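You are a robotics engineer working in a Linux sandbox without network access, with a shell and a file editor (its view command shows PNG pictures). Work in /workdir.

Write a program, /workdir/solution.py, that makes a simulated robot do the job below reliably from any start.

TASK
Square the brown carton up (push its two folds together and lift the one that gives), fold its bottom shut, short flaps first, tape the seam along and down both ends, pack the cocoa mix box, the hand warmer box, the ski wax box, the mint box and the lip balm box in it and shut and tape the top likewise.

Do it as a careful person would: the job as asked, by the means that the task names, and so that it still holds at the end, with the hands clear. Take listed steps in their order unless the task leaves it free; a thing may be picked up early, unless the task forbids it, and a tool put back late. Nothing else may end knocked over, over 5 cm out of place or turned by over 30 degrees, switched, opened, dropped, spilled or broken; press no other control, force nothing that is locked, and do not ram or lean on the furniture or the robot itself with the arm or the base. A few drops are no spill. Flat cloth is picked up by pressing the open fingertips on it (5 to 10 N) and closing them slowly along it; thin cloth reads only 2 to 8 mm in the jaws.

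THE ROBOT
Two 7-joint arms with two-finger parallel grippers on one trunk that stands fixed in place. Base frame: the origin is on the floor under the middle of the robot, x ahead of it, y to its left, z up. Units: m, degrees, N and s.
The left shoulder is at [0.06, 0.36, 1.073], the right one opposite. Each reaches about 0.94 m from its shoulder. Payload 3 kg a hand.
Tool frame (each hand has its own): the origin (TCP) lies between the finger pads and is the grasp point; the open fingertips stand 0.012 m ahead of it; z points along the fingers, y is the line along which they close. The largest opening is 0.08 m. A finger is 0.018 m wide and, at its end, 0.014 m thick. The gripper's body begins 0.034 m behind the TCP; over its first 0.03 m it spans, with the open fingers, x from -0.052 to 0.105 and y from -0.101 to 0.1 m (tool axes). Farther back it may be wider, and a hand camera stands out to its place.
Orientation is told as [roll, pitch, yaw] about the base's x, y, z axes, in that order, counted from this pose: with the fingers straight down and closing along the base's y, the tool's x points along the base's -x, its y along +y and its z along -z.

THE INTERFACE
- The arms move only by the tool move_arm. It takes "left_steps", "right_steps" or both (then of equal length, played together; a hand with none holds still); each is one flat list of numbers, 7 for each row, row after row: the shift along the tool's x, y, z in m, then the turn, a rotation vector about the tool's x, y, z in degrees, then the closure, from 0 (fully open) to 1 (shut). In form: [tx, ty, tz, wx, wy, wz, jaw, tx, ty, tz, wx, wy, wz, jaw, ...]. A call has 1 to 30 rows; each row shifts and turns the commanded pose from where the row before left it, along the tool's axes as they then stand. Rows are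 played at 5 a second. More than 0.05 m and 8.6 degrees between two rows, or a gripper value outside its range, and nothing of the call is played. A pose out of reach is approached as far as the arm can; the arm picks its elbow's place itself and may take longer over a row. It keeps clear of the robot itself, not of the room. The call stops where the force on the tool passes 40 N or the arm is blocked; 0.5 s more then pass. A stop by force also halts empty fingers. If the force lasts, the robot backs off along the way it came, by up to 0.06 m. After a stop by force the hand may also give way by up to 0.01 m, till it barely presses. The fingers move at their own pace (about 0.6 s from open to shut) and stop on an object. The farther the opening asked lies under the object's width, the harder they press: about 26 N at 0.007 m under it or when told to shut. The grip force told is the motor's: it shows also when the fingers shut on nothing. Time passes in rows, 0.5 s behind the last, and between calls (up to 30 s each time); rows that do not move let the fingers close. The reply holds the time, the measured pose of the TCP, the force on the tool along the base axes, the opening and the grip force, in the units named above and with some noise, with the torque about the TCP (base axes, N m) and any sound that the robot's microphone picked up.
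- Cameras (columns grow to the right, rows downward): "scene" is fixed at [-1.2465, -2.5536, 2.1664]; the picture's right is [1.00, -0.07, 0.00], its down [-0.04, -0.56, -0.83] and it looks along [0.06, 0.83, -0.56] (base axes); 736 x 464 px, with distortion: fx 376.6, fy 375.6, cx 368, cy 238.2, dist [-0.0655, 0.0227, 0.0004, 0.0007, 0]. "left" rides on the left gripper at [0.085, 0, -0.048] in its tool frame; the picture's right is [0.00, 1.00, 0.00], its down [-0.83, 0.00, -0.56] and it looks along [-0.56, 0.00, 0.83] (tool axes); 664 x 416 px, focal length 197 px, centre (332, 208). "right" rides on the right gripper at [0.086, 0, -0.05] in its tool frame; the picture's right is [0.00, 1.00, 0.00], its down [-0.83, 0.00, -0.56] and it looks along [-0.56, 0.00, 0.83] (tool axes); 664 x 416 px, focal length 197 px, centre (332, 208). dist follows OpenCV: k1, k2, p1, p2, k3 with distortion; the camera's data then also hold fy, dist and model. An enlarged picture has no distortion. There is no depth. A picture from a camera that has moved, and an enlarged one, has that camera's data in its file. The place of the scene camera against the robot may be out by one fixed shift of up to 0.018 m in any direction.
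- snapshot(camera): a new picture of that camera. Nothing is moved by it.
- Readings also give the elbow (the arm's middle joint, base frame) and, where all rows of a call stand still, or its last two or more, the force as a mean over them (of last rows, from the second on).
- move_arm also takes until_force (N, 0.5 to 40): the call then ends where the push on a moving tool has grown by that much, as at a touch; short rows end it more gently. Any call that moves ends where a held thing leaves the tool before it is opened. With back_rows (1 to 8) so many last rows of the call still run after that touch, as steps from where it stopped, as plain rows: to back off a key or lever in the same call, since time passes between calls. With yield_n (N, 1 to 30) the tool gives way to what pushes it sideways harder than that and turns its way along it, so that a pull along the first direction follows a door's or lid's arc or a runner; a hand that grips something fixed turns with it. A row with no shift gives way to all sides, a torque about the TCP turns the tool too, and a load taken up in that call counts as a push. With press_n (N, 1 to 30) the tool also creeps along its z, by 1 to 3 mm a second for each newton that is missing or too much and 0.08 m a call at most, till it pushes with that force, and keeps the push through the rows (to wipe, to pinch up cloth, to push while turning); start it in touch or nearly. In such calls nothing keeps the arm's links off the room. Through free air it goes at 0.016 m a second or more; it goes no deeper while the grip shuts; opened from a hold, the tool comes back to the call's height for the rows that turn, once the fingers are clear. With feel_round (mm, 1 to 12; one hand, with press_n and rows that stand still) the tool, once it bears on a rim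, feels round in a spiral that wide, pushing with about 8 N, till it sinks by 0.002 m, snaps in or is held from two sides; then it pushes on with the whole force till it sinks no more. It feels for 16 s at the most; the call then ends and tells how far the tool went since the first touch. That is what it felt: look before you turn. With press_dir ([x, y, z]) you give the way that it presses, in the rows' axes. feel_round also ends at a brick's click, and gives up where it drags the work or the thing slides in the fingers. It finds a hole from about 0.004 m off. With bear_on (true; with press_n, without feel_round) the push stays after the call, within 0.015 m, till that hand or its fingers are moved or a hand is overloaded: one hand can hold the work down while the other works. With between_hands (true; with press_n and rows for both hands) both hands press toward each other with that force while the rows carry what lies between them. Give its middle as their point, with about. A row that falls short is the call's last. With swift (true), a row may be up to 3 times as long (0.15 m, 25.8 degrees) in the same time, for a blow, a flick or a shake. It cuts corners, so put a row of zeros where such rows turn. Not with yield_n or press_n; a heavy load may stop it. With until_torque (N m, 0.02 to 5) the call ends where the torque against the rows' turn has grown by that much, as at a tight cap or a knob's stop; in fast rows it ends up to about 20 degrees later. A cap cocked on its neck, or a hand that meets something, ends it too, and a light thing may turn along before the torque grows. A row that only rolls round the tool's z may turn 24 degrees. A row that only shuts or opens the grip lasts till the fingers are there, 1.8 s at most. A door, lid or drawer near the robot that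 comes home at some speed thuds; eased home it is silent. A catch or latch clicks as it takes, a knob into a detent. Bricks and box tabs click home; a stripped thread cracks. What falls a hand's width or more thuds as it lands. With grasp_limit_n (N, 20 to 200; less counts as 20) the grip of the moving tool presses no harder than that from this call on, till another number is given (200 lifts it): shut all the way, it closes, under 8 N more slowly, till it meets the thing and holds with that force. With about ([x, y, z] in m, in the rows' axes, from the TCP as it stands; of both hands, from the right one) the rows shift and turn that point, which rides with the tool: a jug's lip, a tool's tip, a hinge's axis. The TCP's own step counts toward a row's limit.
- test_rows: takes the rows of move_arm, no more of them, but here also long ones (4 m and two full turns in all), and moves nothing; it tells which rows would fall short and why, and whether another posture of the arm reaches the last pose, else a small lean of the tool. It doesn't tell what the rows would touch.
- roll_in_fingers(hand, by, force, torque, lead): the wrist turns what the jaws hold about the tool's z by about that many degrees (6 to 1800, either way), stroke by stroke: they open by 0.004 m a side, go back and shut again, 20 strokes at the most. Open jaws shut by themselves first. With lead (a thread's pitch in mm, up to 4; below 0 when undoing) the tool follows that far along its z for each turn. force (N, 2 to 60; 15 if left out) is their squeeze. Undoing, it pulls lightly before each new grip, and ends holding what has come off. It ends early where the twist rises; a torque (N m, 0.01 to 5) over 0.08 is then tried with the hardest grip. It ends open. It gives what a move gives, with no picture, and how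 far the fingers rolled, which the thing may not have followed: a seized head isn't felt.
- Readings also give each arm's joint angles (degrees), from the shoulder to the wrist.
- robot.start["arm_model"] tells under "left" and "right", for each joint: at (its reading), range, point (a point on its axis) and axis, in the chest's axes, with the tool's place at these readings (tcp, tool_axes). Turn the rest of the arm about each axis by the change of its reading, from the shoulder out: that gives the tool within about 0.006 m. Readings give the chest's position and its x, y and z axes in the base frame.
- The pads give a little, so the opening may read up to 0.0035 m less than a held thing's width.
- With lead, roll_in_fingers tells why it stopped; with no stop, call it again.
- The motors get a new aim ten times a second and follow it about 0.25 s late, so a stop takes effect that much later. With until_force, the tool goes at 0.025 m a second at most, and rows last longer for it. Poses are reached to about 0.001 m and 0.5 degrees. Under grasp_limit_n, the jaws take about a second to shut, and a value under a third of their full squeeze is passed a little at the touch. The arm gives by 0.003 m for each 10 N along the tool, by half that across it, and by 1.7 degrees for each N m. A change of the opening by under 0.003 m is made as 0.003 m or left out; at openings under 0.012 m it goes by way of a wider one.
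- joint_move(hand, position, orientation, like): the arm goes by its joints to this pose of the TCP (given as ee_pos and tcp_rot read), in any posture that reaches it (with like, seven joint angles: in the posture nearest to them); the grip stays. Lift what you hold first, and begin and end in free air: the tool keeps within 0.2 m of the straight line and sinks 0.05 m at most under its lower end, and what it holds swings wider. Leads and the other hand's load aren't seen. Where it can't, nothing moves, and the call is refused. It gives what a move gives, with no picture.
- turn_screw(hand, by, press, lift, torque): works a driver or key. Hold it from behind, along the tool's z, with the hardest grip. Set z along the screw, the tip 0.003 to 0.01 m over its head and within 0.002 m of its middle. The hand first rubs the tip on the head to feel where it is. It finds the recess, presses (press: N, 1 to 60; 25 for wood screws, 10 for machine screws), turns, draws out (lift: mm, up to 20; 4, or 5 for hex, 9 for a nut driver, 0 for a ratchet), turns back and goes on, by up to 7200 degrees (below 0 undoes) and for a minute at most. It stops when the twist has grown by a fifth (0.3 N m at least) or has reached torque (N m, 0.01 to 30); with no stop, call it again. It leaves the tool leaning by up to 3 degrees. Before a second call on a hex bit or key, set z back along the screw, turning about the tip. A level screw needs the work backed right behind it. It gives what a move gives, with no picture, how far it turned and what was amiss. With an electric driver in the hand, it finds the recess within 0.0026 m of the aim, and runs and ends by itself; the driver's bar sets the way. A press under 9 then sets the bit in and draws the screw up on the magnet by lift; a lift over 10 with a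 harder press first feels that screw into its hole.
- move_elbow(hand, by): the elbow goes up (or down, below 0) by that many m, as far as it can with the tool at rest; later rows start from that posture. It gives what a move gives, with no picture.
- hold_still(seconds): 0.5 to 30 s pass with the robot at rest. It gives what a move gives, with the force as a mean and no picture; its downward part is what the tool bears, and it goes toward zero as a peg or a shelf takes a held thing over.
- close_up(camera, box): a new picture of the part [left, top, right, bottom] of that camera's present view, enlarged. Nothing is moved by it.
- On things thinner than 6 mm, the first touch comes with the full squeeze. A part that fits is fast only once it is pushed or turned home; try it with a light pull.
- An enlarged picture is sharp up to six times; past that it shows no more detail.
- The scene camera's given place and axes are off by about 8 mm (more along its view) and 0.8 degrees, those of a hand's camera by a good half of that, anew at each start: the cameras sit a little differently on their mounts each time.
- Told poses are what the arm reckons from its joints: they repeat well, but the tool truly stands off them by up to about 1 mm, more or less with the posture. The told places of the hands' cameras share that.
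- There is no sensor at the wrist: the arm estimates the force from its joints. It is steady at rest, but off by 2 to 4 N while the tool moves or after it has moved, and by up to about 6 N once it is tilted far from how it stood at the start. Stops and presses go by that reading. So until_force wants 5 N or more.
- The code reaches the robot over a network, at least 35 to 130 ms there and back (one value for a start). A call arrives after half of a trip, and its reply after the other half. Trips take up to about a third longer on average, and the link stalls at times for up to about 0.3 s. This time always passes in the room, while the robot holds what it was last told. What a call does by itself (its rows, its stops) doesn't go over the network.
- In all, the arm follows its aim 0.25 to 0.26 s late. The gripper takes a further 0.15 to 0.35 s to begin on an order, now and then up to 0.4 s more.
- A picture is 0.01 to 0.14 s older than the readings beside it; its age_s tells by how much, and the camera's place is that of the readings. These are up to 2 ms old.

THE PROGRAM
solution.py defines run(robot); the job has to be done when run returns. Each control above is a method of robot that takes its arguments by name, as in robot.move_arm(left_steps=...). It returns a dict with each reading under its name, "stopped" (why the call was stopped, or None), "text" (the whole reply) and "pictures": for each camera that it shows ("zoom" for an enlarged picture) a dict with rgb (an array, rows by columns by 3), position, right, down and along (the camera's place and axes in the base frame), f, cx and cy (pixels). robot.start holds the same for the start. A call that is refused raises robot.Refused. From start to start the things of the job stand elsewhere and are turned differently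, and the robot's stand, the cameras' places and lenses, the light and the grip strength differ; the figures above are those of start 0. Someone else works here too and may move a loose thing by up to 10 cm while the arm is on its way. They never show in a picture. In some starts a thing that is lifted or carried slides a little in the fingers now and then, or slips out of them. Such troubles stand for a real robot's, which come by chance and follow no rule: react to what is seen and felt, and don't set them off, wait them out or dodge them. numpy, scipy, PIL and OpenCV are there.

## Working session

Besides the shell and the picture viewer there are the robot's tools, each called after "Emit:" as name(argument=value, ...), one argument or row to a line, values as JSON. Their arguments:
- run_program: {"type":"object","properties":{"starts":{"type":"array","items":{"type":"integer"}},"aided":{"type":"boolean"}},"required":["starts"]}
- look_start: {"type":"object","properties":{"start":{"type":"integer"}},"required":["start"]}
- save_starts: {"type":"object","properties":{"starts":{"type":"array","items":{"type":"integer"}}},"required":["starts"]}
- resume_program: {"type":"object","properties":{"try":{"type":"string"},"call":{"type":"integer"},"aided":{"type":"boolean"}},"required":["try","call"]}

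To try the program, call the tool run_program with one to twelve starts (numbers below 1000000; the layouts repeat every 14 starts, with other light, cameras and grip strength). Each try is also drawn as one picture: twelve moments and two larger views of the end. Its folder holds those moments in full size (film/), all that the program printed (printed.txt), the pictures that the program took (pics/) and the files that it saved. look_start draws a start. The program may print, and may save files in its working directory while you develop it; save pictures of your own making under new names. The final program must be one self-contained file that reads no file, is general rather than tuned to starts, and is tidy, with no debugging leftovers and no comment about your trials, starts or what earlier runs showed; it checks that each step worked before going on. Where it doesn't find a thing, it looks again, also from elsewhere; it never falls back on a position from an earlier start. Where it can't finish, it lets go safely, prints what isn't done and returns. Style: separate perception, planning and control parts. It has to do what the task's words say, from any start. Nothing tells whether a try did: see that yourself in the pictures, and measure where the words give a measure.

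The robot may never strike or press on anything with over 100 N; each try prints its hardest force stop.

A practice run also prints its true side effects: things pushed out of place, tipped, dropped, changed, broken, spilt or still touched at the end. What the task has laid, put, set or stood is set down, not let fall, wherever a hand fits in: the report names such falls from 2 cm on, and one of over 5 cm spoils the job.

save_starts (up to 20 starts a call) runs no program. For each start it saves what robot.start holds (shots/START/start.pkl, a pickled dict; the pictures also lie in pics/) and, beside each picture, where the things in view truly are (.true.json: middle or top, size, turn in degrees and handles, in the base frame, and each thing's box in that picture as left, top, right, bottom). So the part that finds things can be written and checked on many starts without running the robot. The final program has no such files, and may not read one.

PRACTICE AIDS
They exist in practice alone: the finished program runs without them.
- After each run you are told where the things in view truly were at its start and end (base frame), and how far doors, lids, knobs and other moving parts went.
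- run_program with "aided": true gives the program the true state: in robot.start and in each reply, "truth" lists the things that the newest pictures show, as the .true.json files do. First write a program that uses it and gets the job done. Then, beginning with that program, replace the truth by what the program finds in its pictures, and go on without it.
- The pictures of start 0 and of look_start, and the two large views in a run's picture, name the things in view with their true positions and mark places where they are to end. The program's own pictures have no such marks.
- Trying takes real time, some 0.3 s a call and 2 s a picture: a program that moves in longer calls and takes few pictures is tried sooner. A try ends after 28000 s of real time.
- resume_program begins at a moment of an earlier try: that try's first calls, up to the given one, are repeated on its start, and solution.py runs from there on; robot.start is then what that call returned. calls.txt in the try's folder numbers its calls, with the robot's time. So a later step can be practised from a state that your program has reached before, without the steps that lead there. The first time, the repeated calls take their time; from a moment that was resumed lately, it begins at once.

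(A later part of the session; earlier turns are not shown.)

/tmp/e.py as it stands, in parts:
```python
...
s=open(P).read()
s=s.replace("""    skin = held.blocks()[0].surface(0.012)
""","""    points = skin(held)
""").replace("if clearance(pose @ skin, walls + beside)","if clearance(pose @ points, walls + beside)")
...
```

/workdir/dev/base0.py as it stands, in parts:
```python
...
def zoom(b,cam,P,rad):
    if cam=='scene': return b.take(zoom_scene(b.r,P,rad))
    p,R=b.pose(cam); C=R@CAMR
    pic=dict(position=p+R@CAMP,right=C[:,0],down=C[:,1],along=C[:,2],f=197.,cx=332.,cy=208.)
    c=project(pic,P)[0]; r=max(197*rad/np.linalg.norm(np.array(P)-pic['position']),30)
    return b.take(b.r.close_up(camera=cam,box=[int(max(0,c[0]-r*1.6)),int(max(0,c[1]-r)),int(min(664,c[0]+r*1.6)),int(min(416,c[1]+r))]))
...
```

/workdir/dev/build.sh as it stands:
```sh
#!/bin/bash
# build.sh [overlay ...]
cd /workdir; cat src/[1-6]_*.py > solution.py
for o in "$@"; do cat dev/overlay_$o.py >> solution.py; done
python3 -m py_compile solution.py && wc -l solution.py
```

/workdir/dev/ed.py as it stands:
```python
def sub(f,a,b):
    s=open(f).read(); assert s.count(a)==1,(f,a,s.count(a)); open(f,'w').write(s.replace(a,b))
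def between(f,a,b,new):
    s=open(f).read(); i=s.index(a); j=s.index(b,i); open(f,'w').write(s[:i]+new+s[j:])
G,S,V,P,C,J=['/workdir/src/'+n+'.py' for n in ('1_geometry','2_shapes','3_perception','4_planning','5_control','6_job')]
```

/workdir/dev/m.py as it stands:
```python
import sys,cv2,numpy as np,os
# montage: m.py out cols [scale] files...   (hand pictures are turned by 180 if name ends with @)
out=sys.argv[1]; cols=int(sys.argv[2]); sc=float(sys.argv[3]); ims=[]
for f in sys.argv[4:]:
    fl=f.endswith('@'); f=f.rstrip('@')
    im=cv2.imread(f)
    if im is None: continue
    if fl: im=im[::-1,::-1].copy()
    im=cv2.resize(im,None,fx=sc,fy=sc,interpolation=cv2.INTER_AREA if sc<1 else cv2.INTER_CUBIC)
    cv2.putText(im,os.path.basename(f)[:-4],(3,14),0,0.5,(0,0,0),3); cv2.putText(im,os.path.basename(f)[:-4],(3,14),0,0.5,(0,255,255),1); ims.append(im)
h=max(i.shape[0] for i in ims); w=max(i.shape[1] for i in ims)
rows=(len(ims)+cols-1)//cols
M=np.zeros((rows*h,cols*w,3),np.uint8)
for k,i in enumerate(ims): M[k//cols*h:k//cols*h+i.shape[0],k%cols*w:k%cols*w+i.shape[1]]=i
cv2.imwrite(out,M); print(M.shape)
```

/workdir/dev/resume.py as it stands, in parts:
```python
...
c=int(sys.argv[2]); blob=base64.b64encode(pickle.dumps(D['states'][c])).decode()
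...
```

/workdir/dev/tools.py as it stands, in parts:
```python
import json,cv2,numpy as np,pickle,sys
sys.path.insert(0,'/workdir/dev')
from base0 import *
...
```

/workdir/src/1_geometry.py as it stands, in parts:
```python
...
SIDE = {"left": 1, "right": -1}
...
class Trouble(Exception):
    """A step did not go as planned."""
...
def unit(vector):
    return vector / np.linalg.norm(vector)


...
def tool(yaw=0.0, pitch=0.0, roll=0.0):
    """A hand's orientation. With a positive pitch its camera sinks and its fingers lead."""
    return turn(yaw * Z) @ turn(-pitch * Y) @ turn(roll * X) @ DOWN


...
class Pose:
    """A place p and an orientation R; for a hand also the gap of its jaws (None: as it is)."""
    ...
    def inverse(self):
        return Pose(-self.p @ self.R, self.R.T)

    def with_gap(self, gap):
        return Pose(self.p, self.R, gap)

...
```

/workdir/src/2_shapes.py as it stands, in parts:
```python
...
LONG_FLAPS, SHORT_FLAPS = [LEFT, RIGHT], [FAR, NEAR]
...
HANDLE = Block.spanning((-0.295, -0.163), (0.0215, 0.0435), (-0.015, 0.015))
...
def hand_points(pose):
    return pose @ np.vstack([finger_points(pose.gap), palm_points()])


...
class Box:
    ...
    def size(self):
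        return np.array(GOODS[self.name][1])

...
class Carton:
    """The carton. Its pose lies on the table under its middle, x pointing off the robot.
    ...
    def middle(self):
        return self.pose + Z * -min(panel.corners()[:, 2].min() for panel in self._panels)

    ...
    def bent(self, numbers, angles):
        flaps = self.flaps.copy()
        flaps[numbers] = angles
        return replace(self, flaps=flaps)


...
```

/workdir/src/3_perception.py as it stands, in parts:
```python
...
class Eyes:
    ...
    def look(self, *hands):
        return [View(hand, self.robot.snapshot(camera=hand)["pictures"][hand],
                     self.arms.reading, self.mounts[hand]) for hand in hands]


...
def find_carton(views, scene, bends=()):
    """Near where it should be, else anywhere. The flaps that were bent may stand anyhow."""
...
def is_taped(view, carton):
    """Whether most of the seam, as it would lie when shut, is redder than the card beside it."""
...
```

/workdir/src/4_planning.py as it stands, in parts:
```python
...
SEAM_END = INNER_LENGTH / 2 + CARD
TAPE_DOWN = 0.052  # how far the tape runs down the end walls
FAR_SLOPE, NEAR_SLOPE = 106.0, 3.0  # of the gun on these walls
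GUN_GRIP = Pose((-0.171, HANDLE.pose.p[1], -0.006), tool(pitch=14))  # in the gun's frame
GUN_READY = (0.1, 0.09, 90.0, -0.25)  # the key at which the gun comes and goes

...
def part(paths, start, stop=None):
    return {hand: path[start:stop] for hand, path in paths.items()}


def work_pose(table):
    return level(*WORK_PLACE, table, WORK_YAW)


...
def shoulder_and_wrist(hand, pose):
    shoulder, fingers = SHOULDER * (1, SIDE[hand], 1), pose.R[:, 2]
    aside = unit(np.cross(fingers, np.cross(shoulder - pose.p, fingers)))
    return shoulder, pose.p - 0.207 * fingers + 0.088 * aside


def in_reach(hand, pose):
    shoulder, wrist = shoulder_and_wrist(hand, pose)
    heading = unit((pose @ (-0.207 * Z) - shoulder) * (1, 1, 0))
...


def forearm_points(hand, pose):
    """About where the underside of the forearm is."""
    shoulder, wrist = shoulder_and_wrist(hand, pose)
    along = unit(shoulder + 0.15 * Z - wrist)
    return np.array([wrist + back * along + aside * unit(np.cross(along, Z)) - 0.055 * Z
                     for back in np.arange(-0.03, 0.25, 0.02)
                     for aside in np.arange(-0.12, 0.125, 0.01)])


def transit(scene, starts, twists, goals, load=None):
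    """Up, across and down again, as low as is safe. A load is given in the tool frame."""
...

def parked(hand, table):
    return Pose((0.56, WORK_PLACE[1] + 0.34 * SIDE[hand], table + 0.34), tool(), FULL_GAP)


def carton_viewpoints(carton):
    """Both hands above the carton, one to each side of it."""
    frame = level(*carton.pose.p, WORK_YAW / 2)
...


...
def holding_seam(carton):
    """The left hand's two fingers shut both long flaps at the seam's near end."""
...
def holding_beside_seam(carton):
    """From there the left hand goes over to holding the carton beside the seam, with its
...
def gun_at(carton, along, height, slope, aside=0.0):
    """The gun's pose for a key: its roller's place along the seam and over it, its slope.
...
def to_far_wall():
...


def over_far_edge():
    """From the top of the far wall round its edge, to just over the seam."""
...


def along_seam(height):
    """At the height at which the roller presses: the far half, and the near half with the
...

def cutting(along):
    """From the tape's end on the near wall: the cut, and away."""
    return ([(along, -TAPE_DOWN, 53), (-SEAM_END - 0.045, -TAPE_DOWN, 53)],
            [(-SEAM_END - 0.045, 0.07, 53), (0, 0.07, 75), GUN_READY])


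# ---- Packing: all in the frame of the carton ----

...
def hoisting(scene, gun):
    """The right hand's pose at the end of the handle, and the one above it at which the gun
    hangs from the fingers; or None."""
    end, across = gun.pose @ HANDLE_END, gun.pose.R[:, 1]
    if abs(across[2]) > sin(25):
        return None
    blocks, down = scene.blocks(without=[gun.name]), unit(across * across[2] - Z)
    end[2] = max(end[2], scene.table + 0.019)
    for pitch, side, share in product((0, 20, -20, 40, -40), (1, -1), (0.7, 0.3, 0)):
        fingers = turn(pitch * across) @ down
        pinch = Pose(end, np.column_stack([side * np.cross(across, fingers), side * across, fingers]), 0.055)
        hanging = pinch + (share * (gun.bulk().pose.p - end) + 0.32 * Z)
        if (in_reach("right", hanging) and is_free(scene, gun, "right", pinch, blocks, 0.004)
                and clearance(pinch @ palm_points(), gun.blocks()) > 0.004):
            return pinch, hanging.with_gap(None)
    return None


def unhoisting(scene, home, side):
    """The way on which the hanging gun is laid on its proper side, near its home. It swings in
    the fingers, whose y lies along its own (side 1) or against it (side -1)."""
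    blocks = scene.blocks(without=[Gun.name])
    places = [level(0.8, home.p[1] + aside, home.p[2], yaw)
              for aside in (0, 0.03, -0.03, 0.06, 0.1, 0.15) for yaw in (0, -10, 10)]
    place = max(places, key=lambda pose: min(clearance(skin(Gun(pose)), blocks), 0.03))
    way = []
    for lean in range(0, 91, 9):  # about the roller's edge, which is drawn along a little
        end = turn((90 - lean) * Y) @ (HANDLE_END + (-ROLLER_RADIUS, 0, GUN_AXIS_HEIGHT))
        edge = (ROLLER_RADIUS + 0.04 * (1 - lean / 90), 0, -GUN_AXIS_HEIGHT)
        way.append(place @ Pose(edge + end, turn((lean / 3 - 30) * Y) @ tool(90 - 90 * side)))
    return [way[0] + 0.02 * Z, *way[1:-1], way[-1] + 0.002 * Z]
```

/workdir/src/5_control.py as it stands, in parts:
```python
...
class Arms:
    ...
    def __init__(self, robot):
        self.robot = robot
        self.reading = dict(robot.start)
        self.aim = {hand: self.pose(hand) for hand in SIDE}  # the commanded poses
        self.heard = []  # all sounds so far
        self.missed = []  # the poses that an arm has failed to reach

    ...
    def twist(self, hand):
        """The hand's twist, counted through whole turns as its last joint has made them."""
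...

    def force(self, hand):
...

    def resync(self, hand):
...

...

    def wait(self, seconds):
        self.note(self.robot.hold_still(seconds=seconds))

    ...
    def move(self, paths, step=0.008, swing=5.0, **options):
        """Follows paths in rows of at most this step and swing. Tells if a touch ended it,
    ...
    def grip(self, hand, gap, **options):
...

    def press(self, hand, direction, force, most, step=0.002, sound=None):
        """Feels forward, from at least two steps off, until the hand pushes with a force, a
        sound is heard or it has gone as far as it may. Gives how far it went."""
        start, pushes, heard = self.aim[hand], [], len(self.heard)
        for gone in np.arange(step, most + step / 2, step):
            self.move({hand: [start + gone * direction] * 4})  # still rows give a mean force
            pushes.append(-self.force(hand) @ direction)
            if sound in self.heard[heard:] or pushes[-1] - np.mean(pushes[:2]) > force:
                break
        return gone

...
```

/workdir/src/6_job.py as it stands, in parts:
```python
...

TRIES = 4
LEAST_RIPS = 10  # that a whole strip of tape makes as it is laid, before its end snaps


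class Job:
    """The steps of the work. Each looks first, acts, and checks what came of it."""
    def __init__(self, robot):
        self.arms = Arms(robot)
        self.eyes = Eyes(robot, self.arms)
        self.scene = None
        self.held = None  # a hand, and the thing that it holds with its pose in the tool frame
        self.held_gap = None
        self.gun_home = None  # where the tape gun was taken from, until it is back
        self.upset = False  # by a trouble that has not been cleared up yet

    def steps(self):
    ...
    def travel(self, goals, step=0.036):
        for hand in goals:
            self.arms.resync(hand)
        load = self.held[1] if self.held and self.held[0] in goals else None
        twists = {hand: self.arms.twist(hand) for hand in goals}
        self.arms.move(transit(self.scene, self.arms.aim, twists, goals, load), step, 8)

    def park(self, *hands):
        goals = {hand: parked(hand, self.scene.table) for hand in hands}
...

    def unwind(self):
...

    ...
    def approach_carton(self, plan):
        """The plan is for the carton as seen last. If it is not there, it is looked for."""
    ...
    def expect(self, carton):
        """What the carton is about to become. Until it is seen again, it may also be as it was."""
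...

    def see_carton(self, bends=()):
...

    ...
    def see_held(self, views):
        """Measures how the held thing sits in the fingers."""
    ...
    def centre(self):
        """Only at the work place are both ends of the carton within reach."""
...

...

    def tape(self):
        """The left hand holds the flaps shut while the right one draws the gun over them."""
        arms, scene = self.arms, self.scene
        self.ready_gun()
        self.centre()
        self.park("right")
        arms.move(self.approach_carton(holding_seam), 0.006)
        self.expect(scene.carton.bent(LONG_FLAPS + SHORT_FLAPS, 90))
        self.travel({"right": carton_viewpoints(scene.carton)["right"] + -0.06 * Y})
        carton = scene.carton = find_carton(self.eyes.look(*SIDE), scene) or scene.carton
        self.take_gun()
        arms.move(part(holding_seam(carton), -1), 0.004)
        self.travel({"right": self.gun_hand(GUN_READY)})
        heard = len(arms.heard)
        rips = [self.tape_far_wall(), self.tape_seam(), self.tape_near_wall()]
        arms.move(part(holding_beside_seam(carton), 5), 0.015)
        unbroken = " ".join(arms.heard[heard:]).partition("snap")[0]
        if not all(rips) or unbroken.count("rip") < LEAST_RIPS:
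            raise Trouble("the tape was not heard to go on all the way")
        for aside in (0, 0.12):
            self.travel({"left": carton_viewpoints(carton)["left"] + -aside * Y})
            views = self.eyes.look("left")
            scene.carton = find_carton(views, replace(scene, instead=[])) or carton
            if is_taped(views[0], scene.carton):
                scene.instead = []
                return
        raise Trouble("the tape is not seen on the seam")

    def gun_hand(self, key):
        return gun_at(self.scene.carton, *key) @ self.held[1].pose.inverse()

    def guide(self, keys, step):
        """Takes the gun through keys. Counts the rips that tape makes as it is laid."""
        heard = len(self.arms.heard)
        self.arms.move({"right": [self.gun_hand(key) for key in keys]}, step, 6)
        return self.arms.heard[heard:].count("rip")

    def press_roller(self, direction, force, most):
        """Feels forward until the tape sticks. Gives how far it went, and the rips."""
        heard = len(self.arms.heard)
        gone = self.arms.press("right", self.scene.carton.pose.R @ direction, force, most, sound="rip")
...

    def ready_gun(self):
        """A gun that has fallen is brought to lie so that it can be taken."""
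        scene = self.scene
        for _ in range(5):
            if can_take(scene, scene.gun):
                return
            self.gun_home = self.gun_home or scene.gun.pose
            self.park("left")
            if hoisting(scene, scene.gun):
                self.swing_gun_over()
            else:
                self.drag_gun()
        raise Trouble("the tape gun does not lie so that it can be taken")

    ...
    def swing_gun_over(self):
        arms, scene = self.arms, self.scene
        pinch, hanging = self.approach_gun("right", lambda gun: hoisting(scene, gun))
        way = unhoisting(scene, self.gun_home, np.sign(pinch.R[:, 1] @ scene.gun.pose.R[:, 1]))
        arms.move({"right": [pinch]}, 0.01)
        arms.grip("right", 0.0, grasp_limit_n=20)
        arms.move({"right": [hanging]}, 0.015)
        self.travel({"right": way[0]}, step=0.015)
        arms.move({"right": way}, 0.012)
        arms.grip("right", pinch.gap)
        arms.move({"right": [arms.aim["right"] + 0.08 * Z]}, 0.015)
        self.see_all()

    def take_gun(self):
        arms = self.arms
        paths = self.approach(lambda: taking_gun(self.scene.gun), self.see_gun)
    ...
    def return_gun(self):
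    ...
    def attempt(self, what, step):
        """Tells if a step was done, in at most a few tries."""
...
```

```bash
cd /workdir && cp -r src bak/src_12a && cat > /tmp/e1.py <<'EOF'
import sys; sys.path.insert(0,'/workdir/dev')
from ed import *
sub(J,'''TRIES = 4
LEAST_RIPS = 10  # that a whole strip of tape makes as it is laid, before its end snaps
''','''TRIES = 5
''')
sub(J,'''        self.upset = False  # by a trouble that has not been cleared up yet
''','''        self.strip_laid = False  # by the sound of it, until the tape has been looked at
        self.upset = False  # by a trouble that has not been cleared up yet
''')
between(J,'    def tape(self):','    def ready_gun(self):','''    def tape(self):
        if not self.strip_laid:
            self.lay_strip()
        scene, carton = self.scene, self.scene.carton
        for aside in (0, 0.12):
            self.travel({"left": carton_viewpoints(carton)["left"] + -aside * Y})
            views = self.eyes.look("left")
            scene.carton = find_carton(views, replace(scene, instead=[])) or carton
            if is_taped(views[0], scene.carton):
                scene.instead, self.strip_laid = [], False
                return
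        self.strip_laid = False
        raise Trouble("the tape is not seen on the seam")

    def lay_strip(self):
        """The left hand holds the flaps shut while the right one draws the gun over them.
        Tape rips as it is laid, and snaps where it ends."""
        arms, scene = self.arms, self.scene
        self.ready_gun()
        self.centre()
        self.park("right")
        arms.move(self.approach_carton(holding_seam), 0.006)
        self.expect(scene.carton.bent(LONG_FLAPS + SHORT_FLAPS, 90))
        self.travel({"right": carton_viewpoints(scene.carton)["right"] + -0.06 * Y})
        carton = scene.carton = find_carton(self.eyes.look(*SIDE), scene) or scene.carton
        self.take_gun()
        arms.move(part(holding_seam(carton), -1), 0.004)
        self.travel({"right": self.gun_hand(GUN_READY)})
        far, seam, near = map(arms.sounds_of, (self.tape_far_wall, self.tape_seam, self.tape_near_wall))
        self.strip_laid = (all("rip" in sounds for sounds in (far, seam, near))
                           and "snap" not in far[-1:] + seam + near[:1])
        self.guide(from_near_wall(), 0.025)
        arms.move(part(holding_beside_seam(carton), 5), 0.015)
        if not self.strip_laid:
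            raise Trouble("the tape was not heard to go on in one piece")

    def gun_hand(self, key):
        return gun_at(self.scene.carton, *key) @ self.held[1].pose.inverse()

    def guide(self, keys, step):
        self.arms.move({"right": [self.gun_hand(key) for key in keys]}, step, 6)

    def press_roller(self, direction, force, most):
        """Feels forward until the tape sticks. Gives how far it went."""
        direction = self.scene.carton.pose.R @ direction
        return self.arms.press("right", direction, force, most, sound="rip")

    def tape_far_wall(self):
        keys = to_far_wall()
        self.guide(keys[:1], 0.03)
        self.see_held(self.eyes.look("left"))  # the handle blinds the right hand's camera
        self.guide(keys, 0.012)
        touch = keys[-1][0] - self.press_roller(-X, 5.5, 0.026)
        for along in touch - (0.001, 0.004, 0.007):
            self.guide([(along, up - TAPE_DOWN, FAR_SLOPE) for up in (0, 0.006)], 0.003)
            if "rip" in self.arms.heard:
                break
        self.guide([(along - 0.002, -0.004, FAR_SLOPE)], 0.005)

    def tape_seam(self):
        """Halfway along, the left hand gets out of the gun's way."""
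        beside, keys = holding_beside_seam(self.scene.carton), over_far_edge()
        self.guide(keys, 0.005)
        far_half, near_half = along_seam(keys[-1][1] - self.press_roller(-Z, 8, 0.016) - 0.0005)
        self.guide(far_half, 0.006)
        self.arms.move(part(beside, 0, 1), 0.01)
        self.arms.move(part(beside, 1, 4), 0.03, 8)
        self.arms.move(part(beside, 4, 5), 0.005)
        self.guide(near_half, 0.007)

    def tape_near_wall(self):
        along, height, slope = along_seam(0)[1][-1]
        along += self.press_roller(X, 7, 0.016) + 0.0015
        self.guide([(along, height, slope), (along + 0.0015, -TAPE_DOWN, slope)], 0.005)
        for slope in CUTTING_SLOPES:
            self.guide([(along, -TAPE_DOWN, slope)], 0.012)
            if self.arms.heard[-1:] == ["snap"]:
                break

''')
between(P,'def cutting(along):','# ---- Packing','''def from_near_wall():
    back, slope = -SEAM_END - 0.045, CUTTING_SLOPES[0]
    return [(back, -TAPE_DOWN, slope), (back, 0.07, slope), (0, 0.07, 75), GUN_READY]


''')
sub(P,'TAPE_DOWN = 0.052  # how far the tape runs down the end walls','TAPE_DOWN = 0.043  # how far the tape runs down the end walls: nearly to their middle')
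sub(P,'''FAR_SLOPE, NEAR_SLOPE = 106.0, 3.0  # of the gun on these walls
''','''FAR_SLOPE, NEAR_SLOPE = 106.0, 3.0  # of the gun on these walls
CUTTING_SLOPES = (41, 44, 47, 50, 53, 56, 59, 62, 65)  # to which it is tipped, until the blade cuts
''')
sub(C,'''        self.heard = []  # all sounds so far''','''        self.heard = []  # the latest sounds''')
sub(C,'''    def wait(self, seconds):''','''    def sounds_of(self, action):
        self.heard = []
        action()
        return list(self.heard)

    def wait(self, seconds):''')
sub(J,'''            arms.resync(hand)
            rise = scene.table + 0.26 - hand_points(arms.pose(hand))[:, 2].min()
            if rise > 0:
                arms.move({hand: [arms.aim[hand] + 0.02 * Z]}, 0.005)
                arms.move({hand: [arms.aim[hand] + min(rise, 0.2) * Z]}, 0.02)
''','''            arms.resync(hand)
            for pose, step in zip(rising(hand, arms.aim[hand], scene.table), (0.005, 0.02)):
                with suppress(Trouble):
                    arms.move({hand: [pose]}, step)
''')
sub(P,'''def parked(hand, table):''','''def rising(hand, pose, table):
    """For a hand that is down at the work: just off it, and well above it."""
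    rise = min(table + 0.26 - hand_points(pose)[:, 2].min(), 0.2)
    if rise <= 0:
        return []
    inward = unit((shoulder_and_wrist(hand, pose)[0] - pose.p) * (1, 1, 0))
    above = [pose + ((rise + 0.02) * Z + back * inward) for back in (0, 0.02, 0.04, 0.06, -0.04)]
    return [pose + 0.02 * Z, next((pose for pose in above if in_reach(hand, pose)), above[0])]


def parked(hand, table):''')
EOF
python3 /tmp/e1.py && cat > dev/overlay_exp.py <<'EOF'

def exp_look(s):
    s.park('left','right'); c=s.scene.carton
    s.travel({'left':c.pose@Pose((-0.2,0,0.17),tool(0,10),0.08)})
    zoom(s,'left',c.middle@(-0.114,0,0),0.11,'near'); s.park('left')
    s.travel({'right':Pose((0.79,-0.14,0.95),tool(165),0.08)})
    zoom(s,'right',c.middle@(0.114,0,0),0.11,'far'); s.park('right')
    s.travel({'right':Pose((0.78,-0.1,0.95),tool(0,35),0.08)})
    zoom(s,'right',(1.0,-0.17,0.86),0.17,'leaf1'); zoom(s,'right',(1.0,0.03,0.86),0.17,'leaf2')
    s.park('right')
    raise SystemExit
_st=Job.steps
Job.steps=lambda s: _st(s)+[('exp',lambda: exp_look(s))]
TRIES=2
EOF
dev/build.sh log check && python3 dev/mock.py; dev/build.sh log check zoom exp && python3 dev/resume.py 63_5 377
```

```text
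2343 solution.py
  384 t0.0 park>travel r[560,-400,1080]F[0,0,0]w80 q[70,0,0,120,0,60,0]  heard: rip, rip, rip, rip
  385 t0.0 unwind>unwind r[560,-400,1080]F[0,0,0]w80 q[0,0,0,120,0,60,0]  heard: rip, rip, rip, rip
  386 t0.0 park>travel l[560,280,1080]F[0,0,0]w80 q[0,0,0,120,0,60,0] r[560,-400,1080]F[0,0,0]w80 q[0,0,0,120,0,60,0]  heard: rip, rip, rip, rip
END call 386 t 0.0 real 64 cpu 62
mock done
2368 solution.py
/workdir/runs/063_start5/ 377 tape the top
```

Emit:
resume_program(
  try="063_start5",
  call=377,
  aided=true,
)

```text
start 5: the program ran to its end; ended at 982 s after 88 calls; force stops 0; side effects: cocoa mix box was let fall 2 cm into its place; ski wax box was let fall 3 cm into its place; picture: runs/066_start5/film.png
truly, at the start (base frame, m): brown carton middle [0.722, -0.046, 0.742], turned -89.0 degrees; cocoa mix box middle [0.803, 0.141, 0.758], turned 126.0 degrees; brown carton inside top [0.678, -0.047, 0.818], turned -89.0 degrees; hand warmer box middle [0.748, 0.326, 0.758], turned 120.0 degrees; ski wax box middle [0.673, 0.176, 0.754], turned -122.0 degrees; mint box middle [0.762, -0.386, 0.752], turned -169.0 degrees; lip balm box middle [0.857, -0.359, 0.751], turned 71.0 degrees; brown carton back bottom flap middle [0.637, -0.198, 0.751], turned to 0.0 degrees (shut 90.0, open 0.0); brown carton back wall middle [0.725, -0.196, 0.751], turned to 178.0 degrees (shut 90.0, open 0.0); brown carton back top flap middle [0.814, -0.194, 0.751], turned to 0.0 degrees (shut 90.0, open 0.0); brown carton front bottom flap middle [0.634, -0.048, 0.742], turned to 0.0 degrees (shut 90.0, open 0.0); brown carton left bottom flap middle [0.637, -0.013, 0.748], turned to 0.0 degrees (shut 90.0, open 0.0); brown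 carton left wall middle [0.722, -0.011, 0.748], turned to 2.0 degrees (shut 90.0, open 0.0); brown carton left top flap middle [0.807, -0.01, 0.748], turned to 0.0 degrees (shut 90.0, open 0.0); brown carton front top flap middle [0.811, -0.045, 0.742], turned to 0.0 degrees (shut 90.0, open 0.0); red tape gun middle [0.712, -0.542, 0.769], turned 4.0 degrees
truly, at the end (base frame, m): brown carton middle [0.679, 0.014, 0.792], turned -15.0 degrees; red tape gun middle [0.719, -0.539, 0.769], turned 4.0 degrees; brown carton back top flap middle [0.649, -0.098, 0.843], turned to 90.2 degrees (shut 90.0, open 0.0); brown carton back wall middle [0.64, -0.134, 0.792], turned to 90.1 degrees (shut 90.0, open 0.0); brown carton front top flap middle [0.669, -0.023, 0.843], turned to 90.3 degrees (shut 90.0, open 0.0); brown carton left top flap middle [0.588, -0.041, 0.839], turned to 90.0 degrees (shut 90.0, open 0.0); brown carton left wall middle [0.551, -0.032, 0.792], turned to 89.9 degrees (shut 90.0, open 0.0); brown carton right top flap middle [0.73, -0.079, 0.839], turned to 90.0 degrees (shut 90.0, open 0.0)
truly, parts that move: brown carton back bottom flap turns from 90 (shut) to 0 (open) degrees: 0 at the start, -123.6 to 90.3 on the way, 90 at the end; brown carton back wall turns from 90 (shut) to 0 (open) degrees: 178 at the start, 45 to 178 on the way, 90.1 at the end; brown carton back top flap turns from 90 (shut) to 0 (open) degrees: 0 at the start, -124.5 to 90.3 on the way, 90.2 at the end; brown carton front bottom flap turns from 90 (shut) to 0 (open) degrees: 0 at the start, -122.6 to 90.5 on the way, 90 at the end; brown carton left bottom flap turns from 90 (shut) to 0 (open) degrees: 0 at the start, 0 to 101.8 on the way, 89.7 at the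 end; brown carton left wall turns from 90 (shut) to 0 (open) degrees: 2 at the start, 2 to 135 on the way, 89.9 at the end; brown carton left top flap turns from 90 (shut) to 0 (open) degrees: 0 at the start, 0 to 100.3 on the way, 90 at the end; brown carton front top flap turns from 90 (shut) to 0 (open) degrees: 0 at the start, -120.8 to 90.5 on the way, 90.3 at the end
```

```bash
cd /workdir && sed 's/ q\[[^]]*\]//g' runs/066_start5/log.txt | grep "heard\|near_wall\|TROUBLE\|Error" | cut -c1-150; python3 dev/m.py v/a.png 2 1 runs/066_start5/{near,far,leaf1,leaf2}.png
```

```text
  409 t859.8 press_roller>press r[848,-107,958]F[6,-3,-7]w22  [677,13,792]-15/90 heard: rip
  411 t863.0 tape_far_wall>guide r[846,-107,997]F[5,-3,-6]w22  [677,13,792]-15/90 heard: rip
  415 t871.8 press_roller>press r[779,-87,1031]F[2,-1,-3]w22  [677,13,792]-15/90 heard: rip
  416 t876.4 tape_seam>guide r[671,-58,1031]F[2,-2,0]w22  [677,13,792]-15/90 heard: rip, rip, rip
  420 t893.5 tape_seam>guide r[478,-4,1009]F[3,-2,-5]w22  [677,13,792]-15/90 heard: rip, rip, rip, rip
  421 t899.5 tape_seam>guide r[371,26,878]F[2,-1,-6]w22  [677,13,792]-15/90 heard: rip
  426 t907.2 tape_near_wall>guide r[377,25,842]F[-10,1,-6]w22  [679,13,792]-15/90 heard: rip
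  427 t909.7 tape_near_wall>guide r[440,7,938]F[2,-2,-6]w23  [681,13,792]-15/90 heard: snap, rip
  428 t910.5 tape_near_wall>guide r[447,5,943]F[2,-1,-8]w23  [681,13,792]-15/90
  429 t911.3 tape_near_wall>guide r[453,3,948]F[2,-3,-6]w23  [681,13,792]-15/90
  430 t912.0 tape_near_wall>guide r[461,0,953]F[1,-1,-7]w23  [681,13,792]-15/90
  431 t912.8 tape_near_wall>guide r[469,-2,957]F[2,-2,-8]w23  [680,13,792]-15/90
  432 t913.7 tape_near_wall>guide r[477,-4,961]F[1,-3,-5]w23  [680,13,792]-15/90
  433 t914.5 tape_near_wall>guide r[485,-6,964]F[2,-2,-6]w23  [680,13,792]-15/90
  434 t915.2 tape_near_wall>guide r[493,-8,968]F[1,-3,-6]w23  [680,13,792]-15/90
  435 t916.0 tape_near_wall>guide r[501,-10,970]F[1,-3,-4]w23  [680,13,792]-15/90
  436 t922.5 lay_strip>guide r[701,-262,1101]F[1,-2,-5]w22  [680,13,792]-15/90 heard: snap
(832, 1328, 3)
```

View /workdir/v/a.png

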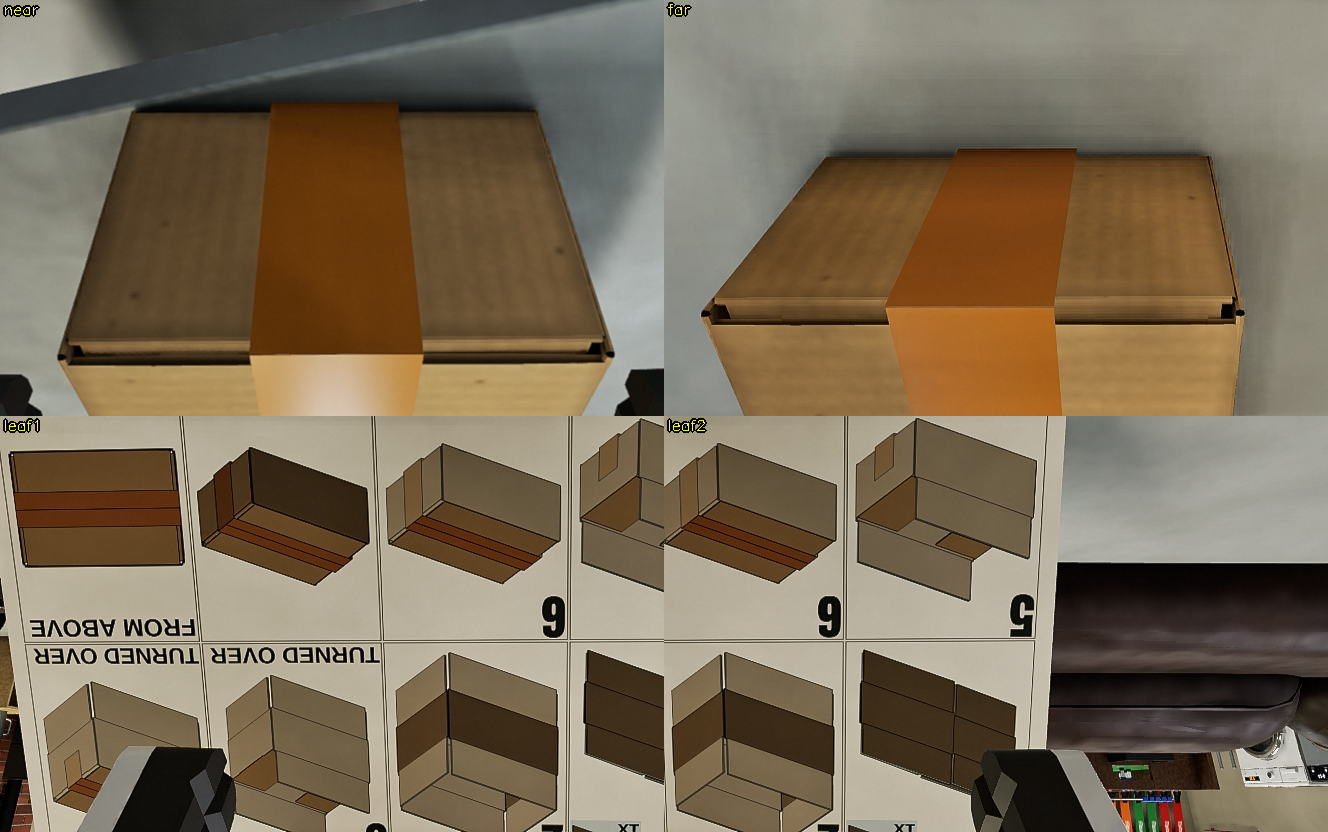

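```bash
cd /workdir && cat > dev/overlay_exp.py <<'EOF'

VAR=[0]
def near_wall(self):
    along, height, slope = along_seam(0)[1][-1]
    along += self.press_roller(X, 7, 0.016) + 0.0015
    def probe(tag,keys):
        out=[]
        for k in keys:
            n=len(self.arms.heard); self.guide([k]*4,0.012)
            out.append(f"{(k[0]-along)*1000:.0f},{k[1]*1000:.0f},{k[2]:.0f}F{fmt(self.arms.force('right'),1)}{''.join(self.arms.heard[n:])}")
            if 'snap' in self.arms.heard[n:]: break
        log('PROBE',VAR[0],tag,' | '.join(out))
    probe('down',[(along+0.001,-d,slope) for d in np.arange(0.008,0.0425,0.0034)])
    v=VAR[0]; D=-0.042
    if v==0: probe('back',[(along-b,D,15) for b in np.arange(0.008,0.07,0.005)])
    if v==1: probe('rot',[(along-0.014,D,s) for s in (3,20,30,40,47,53,60)]+[(along-b,D,53) for b in np.arange(0.018,0.07,0.005)])
    if v==2: probe('up',[(along-0.012,D+b,10) for b in np.arange(0,0.09,0.006)])
    VAR[0]+=1
Job.tape_near_wall=near_wall
def exp(s):
    for i in range(3):
        s.strip_laid=False; s.lay_strip(); s.return_gun()
        s.park('left','right'); c=s.scene.carton
        s.travel({'left':c.pose@Pose((-0.2,0,0.17),tool(0,10),0.08)})
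        zoom(s,'left',c.middle@(-0.114,0,0),0.11,f'near{i}'); s.park('left'); s.unwind(); s.see_carton()
    raise SystemExit
Job.tape=exp
TRIES=1
EOF
dev/build.sh log check zoom exp && python3 dev/resume.py 63_5 377
```

```text
2382 solution.py
/workdir/runs/063_start5/ 377 tape the top
```

Emit:
resume_program(
  try="063_start5",
  call=377,
  aided=true,
)

```text
start 5: the program ran to its end; ended at 1329 s after 279 calls; force stops 0; side effects: cocoa mix box was let fall 2 cm into its place; ski wax box was let fall 3 cm into its place; picture: runs/067_start5/film.png
truly, at the start (base frame, m): brown carton middle [0.722, -0.046, 0.742], turned -89.0 degrees; cocoa mix box middle [0.803, 0.141, 0.758], turned 126.0 degrees; brown carton inside top [0.678, -0.047, 0.818], turned -89.0 degrees; hand warmer box middle [0.748, 0.326, 0.758], turned 120.0 degrees; ski wax box middle [0.673, 0.176, 0.754], turned -122.0 degrees; mint box middle [0.762, -0.386, 0.752], turned -169.0 degrees; lip balm box middle [0.857, -0.359, 0.751], turned 71.0 degrees; brown carton back bottom flap middle [0.637, -0.198, 0.751], turned to 0.0 degrees (shut 90.0, open 0.0); brown carton back wall middle [0.725, -0.196, 0.751], turned to 178.0 degrees (shut 90.0, open 0.0); brown carton back top flap middle [0.814, -0.194, 0.751], turned to 0.0 degrees (shut 90.0, open 0.0); brown carton front bottom flap middle [0.634, -0.048, 0.742], turned to 0.0 degrees (shut 90.0, open 0.0); brown carton left bottom flap middle [0.637, -0.013, 0.748], turned to 0.0 degrees (shut 90.0, open 0.0); brown carton left wall middle [0.722, -0.011, 0.748], turned to 2.0 degrees (shut 90.0, open 0.0); brown carton left top flap middle [0.807, -0.01, 0.748], turned to 0.0 degrees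 (shut 90.0, open 0.0); brown carton front top flap middle [0.811, -0.045, 0.742], turned to 0.0 degrees (shut 90.0, open 0.0); red tape gun middle [0.712, -0.542, 0.769], turned 4.0 degrees
truly, at the end (base frame, m): brown carton middle [0.682, 0.014, 0.792], turned -14.0 degrees; brown carton back top flap middle [0.654, -0.098, 0.843], turned to 90.2 degrees (shut 90.0, open 0.0); brown carton front top flap middle [0.673, -0.023, 0.843], turned to 90.3 degrees (shut 90.0, open 0.0); brown carton left top flap middle [0.592, -0.042, 0.839], turned to 90.0 degrees (shut 90.0, open 0.0); brown carton back wall middle [0.645, -0.135, 0.792], turned to 90.2 degrees (shut 90.0, open 0.0); brown carton left wall middle [0.555, -0.033, 0.792], turned to 89.8 degrees (shut 90.0, open 0.0); brown carton left bottom flap middle [0.592, -0.042, 0.745], turned to 89.7 degrees (shut 90.0, open 0.0)
truly, parts that move: brown carton back bottom flap turns from 90 (shut) to 0 (open) degrees: 0 at the start, 0 to 0 on the way, 0 at the end; brown carton back wall turns from 90 (shut) to 0 (open) degrees: 178 at the start, 90.1 to 178 on the way, 90.2 at the end; brown carton back top flap turns from 90 (shut) to 0 (open) degrees: 0 at the start, 0 to 90.3 on the way, 90.2 at the end; brown carton front bottom flap turns from 90 (shut) to 0 (open) degrees: 0 at the start, 0 to 0 on the way, 0 at the end; brown carton left bottom flap turns from 90 (shut) to 0 (open) degrees: 0 at the start, 0 to 89.7 on the way, 89.7 at the end; brown carton left wall turns from 90 (shut) to 0 (open) degrees: 2 at the start, 2 to 89.9 on the way, 89.8 at the end; brown carton left top flap turns from 90 (shut) to 0 (open) degrees: 0 at the start, 0 to 90 on the way, 90 at the end; brown carton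 front top flap turns from 90 (shut) to 0 (open) degrees: 0 at the start, 0 to 90.3 on the way, 90.3 at the end
```

```bash
cd /workdir; grep "PROBE\|TROUBLE\|Error" runs/067_start5/log.txt; python3 dev/m.py v/a.png 3 0.6 runs/067_start5/near?.png
```

```text
PROBE 0 down 1,-8,3F[-11,1,-6] | 1,-11,3F[-9,2,-6] | 1,-15,3F[-8,2,-7] | 1,-18,3F[-9,3,-7] | 1,-22,3F[-10,3,-5]rip | 1,-25,3F[-10,2,-4] | 1,-28,3F[-9,0,-4] | 1,-32,3F[-10,0,-4] | 1,-35,3F[-10,0,-4] | 1,-39,3F[-10,0,-5] | 1,-42,3F[-9,1,-5]rip
PROBE 0 back -8,-42,15F[1,-1,-7] | -13,-42,15F[2,-2,-6] | -18,-42,15F[2,-3,-7] | -23,-42,15F[2,-2,-6] | -28,-42,15F[1,-2,-6] | -33,-42,15F[1,-2,-7] | -38,-42,15F[1,-2,-8] | -43,-42,15F[0,-1,-7] | -48,-42,15F[2,-2,-5] | -53,-42,15F[2,-1,-6] | -58,-42,15F[2,-1,-5] | -63,-42,15F[3,-2,-4] | -68,-42,15F[3,-1,-6]
PROBE 1 down 1,-8,3F[-12,1,-4] | 1,-11,3F[-10,1,-5] | 1,-15,3F[-9,0,-4] | 1,-18,3F[-9,0,-5]rip | 1,-22,3F[-9,1,-6] | 1,-25,3F[-9,0,-5] | 1,-28,3F[-10,0,-4] | 1,-32,3F[-10,0,-6] | 1,-35,3F[-10,0,-5] | 1,-39,3F[-9,-1,-5]rip | 1,-42,3F[-9,0,-5]
PROBE 1 rot -14,-42,3F[2,-2,-6] | -14,-42,20F[1,-3,-5] | -14,-42,30F[2,-3,-6] | -14,-42,40F[3,-2,-6] | -14,-42,47F[2,-2,-6] | -14,-42,53F[3,-4,-5] | -14,-42,60F[2,-3,-6] | -18,-42,53F[4,-3,-5] | -23,-42,53F[3,-2,-6] | -28,-42,53F[3,-2,-5] | -33,-42,53F[3,-3,-5] | -38,-42,53F[3,-2,-6] | -43,-42,53F[2,-2,-6] | -48,-42,53F[2,-3,-6] | -53,-42,53F[2,-2,-5] | -58,-42,53F[2,-3,-5] | -63,-42,53F[2,-2,-5] | -68,-42,53F[2,-2,-4]
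PROBE 2 down 1,-8,3F[-8,-1,-6] | 1,-11,3F[-7,-2,-6] | 1,-15,3F[-8,-1,-6] | 1,-18,3F[-6,0,-6]rip | 1,-22,3F[-7,-1,-6] | 1,-25,3F[-7,0,-4] | 1,-28,3F[-6,0,-5] | 1,-32,3F[-6,0,-6] | 1,-35,3F[-5,-1,-6] | 1,-39,3F[-5,-1,-5]rip | 1,-42,3F[-5,-2,-7]
PROBE 2 up -12,-42,10F[2,-3,-8] | -12,-36,10F[1,-1,-7] | -12,-30,10F[2,-2,-7] | -12,-24,10F[0,-3,-6] | -12,-18,10F[0,-3,-7] | -12,-12,10F[1,-3,-6] | -12,-6,10F[0,-3,-7] | -12,0,10F[1,-3,-6] | -12,6,10F[1,-2,-7] | -12,12,10F[3,-2,-5] | -12,18,10F[2,-3,-6] | -12,24,10F[1,-1,-6] | -12,30,10F[1,-4,-6] | -12,36,10F[1,-4,-6] | -12,42,10F[3,-3,-7]
(250, 1194, 3)
```

```bash
cd /workdir && sed 's/ q\[[^]]*\]//g' runs/067_start5/log.txt | grep "snap$\|snap,\|far_wall.*heard\|roller.*heard" | cut -c1-150
```

```text
  408 t860.7 press_roller>press r[850,-110,959]F[6,-4,-6]w22  [677,13,792]-16/90 heard: rip
  409 t861.8 tape_far_wall>guide r[850,-110,966]F[5,-3,-6]w22  [677,13,792]-16/90 heard: rip
  410 t863.8 tape_far_wall>guide r[848,-110,1000]F[6,-2,-6]w22  [677,13,792]-16/90 heard: rip
  416 t875.1 press_roller>press r[780,-90,1030]F[4,-3,-2]w22  [677,13,792]-15/90 heard: rip
  451 t946.7 lay_strip>guide r[703,-263,1104]F[2,-1,-6]w22  [679,12,792]-15/90 heard: snap
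  498 t1032.9 press_roller>press r[852,-104,959]F[6,-2,-4]w22  [679,14,792]-15/90 heard: rip
  500 t1036.0 tape_far_wall>guide r[849,-103,998]F[7,-5,-5]w22  [679,14,792]-15/90 heard: rip
  505 t1046.1 press_roller>press r[782,-84,1030]F[4,-4,1]w22  [679,14,792]-15/90 heard: rip
  547 t1129.2 lay_strip>guide r[727,-328,1107]F[2,-1,-6]w22  [681,14,792]-14/90 heard: snap
  593 t1211.2 press_roller>press r[858,-101,956]F[6,-2,-6]w22  [681,15,792]-14/90 heard: rip
  595 t1214.3 tape_far_wall>guide r[854,-102,994]F[6,-4,-7]w22  [681,15,792]-14/90 heard: rip
  599 t1223.1 press_roller>press r[788,-83,1029]F[5,-4,0]w22  [681,15,792]-14/90 heard: rip
  608 t1253.7 press_roller>press r[380,25,877]F[-5,0,-6]w22  [681,14,792]-14/90 heard: rip
  635 t1295.6 lay_strip>guide r[708,-232,1098]F[2,-2,-6]w22  [682,14,792]-14/90 heard: snap
```

View /workdir/v/a.png

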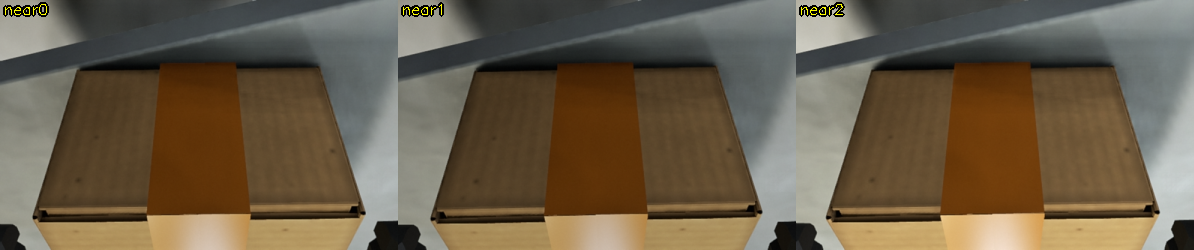

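```bash
cd /workdir && cat > /tmp/e2.py <<'EOF'
import sys; sys.path.insert(0,'/workdir/dev')
from ed import *
sub(P,'TAPE_DOWN = 0.043 ','TAPE_DOWN = 0.046 ')
sub(P,'CUTTING_SLOPES = (41, 44, 47, 50, 53, 56, 59, 62, 65)  # to which it is tipped, until the blade cuts','CUTTING_SLOPE = 50.0')
sub(P,'back, slope = -SEAM_END - 0.045, CUTTING_SLOPES[0]','back, slope = -SEAM_END - 0.045, CUTTING_SLOPE')
sub(J,'''        for slope in CUTTING_SLOPES:
            self.guide([(along, -TAPE_DOWN, slope)], 0.012)
            if self.arms.heard[-1:] == ["snap"]:
                break
''','''        self.guide([(along, -TAPE_DOWN, CUTTING_SLOPE)], 0.012)
        if "snap" not in self.arms.heard:
            self.press_roller(X, 5, 0.008, "snap")
''')
sub(J,'''    def press_roller(self, direction, force, most):
        """Feels forward until the tape sticks. Gives how far it went."""
        direction = self.scene.carton.pose.R @ direction
        return self.arms.press("right", direction, force, most, sound="rip")
''','''    def press_roller(self, direction, force, most, sound="rip"):
        """Feels forward until the tape is heard. Gives how far it went."""
        return self.arms.press("right", self.scene.carton.pose.R @ direction, force, most, sound)
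''')
sub(C,'def press(self, hand, direction, force, most, step=0.002, sound=None):','def press(self, hand, direction, force, most, sound, step=0.002):')
sub(J,'''        arms.grip("right", 0.0, grasp_limit_n=20)
        arms.move({"right": [hanging]}, 0.015)
        self.travel({"right": way[0]}, step=0.015)
        arms.move({"right": way}, 0.012)
        arms.grip("right", pinch.gap)
''','''        arms.grip("right", 0.0, grasp_limit_n=20)
        try:
            if abs(arms.pose("right").gap - HANDLE.size[1]) > 0.006:
                raise Trouble("the tape gun is not in the fingers")
            arms.move({"right": [hanging]}, 0.015)
            self.travel({"right": way[0]}, step=0.015)
            arms.move({"right": way}, 0.012)
        finally:
            arms.grip("right", pinch.gap)
''')
sub(P,'+ 0.32 * Z)','+ 0.33 * Z)')
sub(P,'return [way[0] + 0.02 * Z, *way[1:-1]','return [way[0] + 0.05 * Z, way[0] + 0.01 * Z, *way[1:-1]')
EOF
python3 /tmp/e2.py; cat > dev/overlay_exp.py <<'EOF'

def exp_drop(s):
    arms=s.arms; s.park('left')
    rng=np.random.default_rng(int(s.scene.gun.pose.p[0]*1e6))
    C=Carton(work_pose(s.scene.table),'standing').bent(list(range(8)),90)
    for trial in range(4):
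        if not s.attempt('take',lambda:(s.ready_gun(),s.take_gun())): break
        inv=s.held[1].pose.inverse(); arms.resync('right')
        P=transit(s.scene,arms.aim,{'right':arms.twist('right')},{'right':gun_at(C,*GUN_READY)@inv},s.held[1])['right']
        k=int(rng.uniform(0.3,1)*len(P))
        log('PROBE drop',trial,k,len(P))
        with suppress(Trouble): arms.move({'right':P[:k]+[p.with_gap(0.06) for p in P[k:k+4]+P[min(k+3,len(P)-1):][:1]]},0.036,8)
        arms.wait(1); s.eyes.look(*SIDE); log('PROBE lies',TT('red tape gun'))
        s.upset=True
        def back():
            try: s.return_gun()
            except Trouble as t: log('TROUBLE',t); raise
        ok=s.attempt('return',back); log('PROBE result',ok,TT('red tape gun'))
        if not ok: break
    raise SystemExit
_st=Job.steps
Job.steps=lambda s: _st(s)[:1]+[('exp',lambda: exp_drop(s))]
TRIES=3
EOF
dev/build.sh log check && python3 -m cProfile -o /tmp/prof dev/mock.py; python3 -c "
import pstats; pstats.Stats('/tmp/prof').sort_stats('cumtime').print_stats(22)" | cut -c1-130 | tail -24; dev/build.sh log check exp
```

```text
2345 solution.py
  376 t0.0 park>travel r[560,-400,1080]F[0,0,0]w80 q[70,0,0,120,0,60,0]  heard: rip, rip, rip, rip
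  377 t0.0 unwind>unwind r[560,-400,1080]F[0,0,0]w80 q[0,0,0,120,0,60,0]  heard: rip, rip, rip, rip
  378 t0.0 park>travel l[560,280,1080]F[0,0,0]w80 q[0,0,0,120,0,60,0] r[560,-400,1080]F[0,0,0]w80 q[0,0,0,120,0,60,0]  heard: rip, rip, rip, rip
END call 378 t 0.0 real 99 cpu 99
mock done
    514/1    0.006    0.000   99.248   99.248 {built-in method builtins.exec}
        1    0.007    0.007   99.248   99.248 dev/mock.py:1(<module>)
        1    0.000    0.000   98.698   98.698 solution.py:2265(run)
        1    0.000    0.000   98.696   98.696 solution.py:2186(run)
       23    0.000    0.000   98.696    4.291 solution.py:2169(attempt)
       22    0.006    0.000   98.536    4.479 solution.py:2250(wrapped)
        2    0.001    0.000   88.113   44.056 solution.py:1780(make_room)
14004/986    0.072    0.000   84.310    0.086 {built-in method builtins.any}
        8    0.000    0.000   84.301   10.538 solution.py:1797(<genexpr>)
        3    0.001    0.000   84.301   28.100 solution.py:1803(shift)
    58290    0.145    0.000   75.797    0.001 solution.py:1256(is_free)
     3240    5.624    0.002   58.593    0.018 solution.py:857(forearm_points)
60292/4450    0.032    0.000   49.798    0.011 {built-in method builtins.all}
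       27    0.039    0.001   49.665    1.839 solution.py:1627(approach)
        8    0.000    0.000   46.551    5.819 solution.py:1825(approach_box)
       16    0.001    0.000   45.844    2.865 solution.py:1829(paths)
      290    0.330    0.001   45.419    0.157 solution.py:1286(any_grasps)
        3    0.020    0.007   45.242   15.081 solution.py:1374(dragging)
      271    0.002    0.000   44.673    0.165 solution.py:1807(can_grasp)
      537    0.002    0.000   44.580    0.083 solution.py:1386(<genexpr>)
       10    0.112    0.011   37.629    3.763 solution.py:1305(laying_down)


2368 solution.py
```

```bash
cd /workdir && cat > /tmp/e3.py <<'EOF'
import sys; sys.path.insert(0,'/workdir/dev')
from ed import *
sub(P,'''    return np.array([wrist + back * along + aside * unit(np.cross(along, Z)) - 0.055 * Z
                     for back in np.arange(-0.03, 0.25, 0.02)
                     for aside in np.arange(-0.12, 0.125, 0.01)])
''','''    grid = np.mgrid[-0.03:0.25:0.02, -0.12:0.125:0.01].reshape(2, -1).T
    return wrist + grid @ (along, unit(np.cross(along, Z))) - 0.055 * Z
''')
EOF
python3 /tmp/e3.py; dev/build.sh log check && python3 dev/mock.py | tail -2;  dev/build.sh log check exp
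```

```text
2344 solution.py
END call 378 t 0.0 real 29 cpu 29
mock done
2367 solution.py
```

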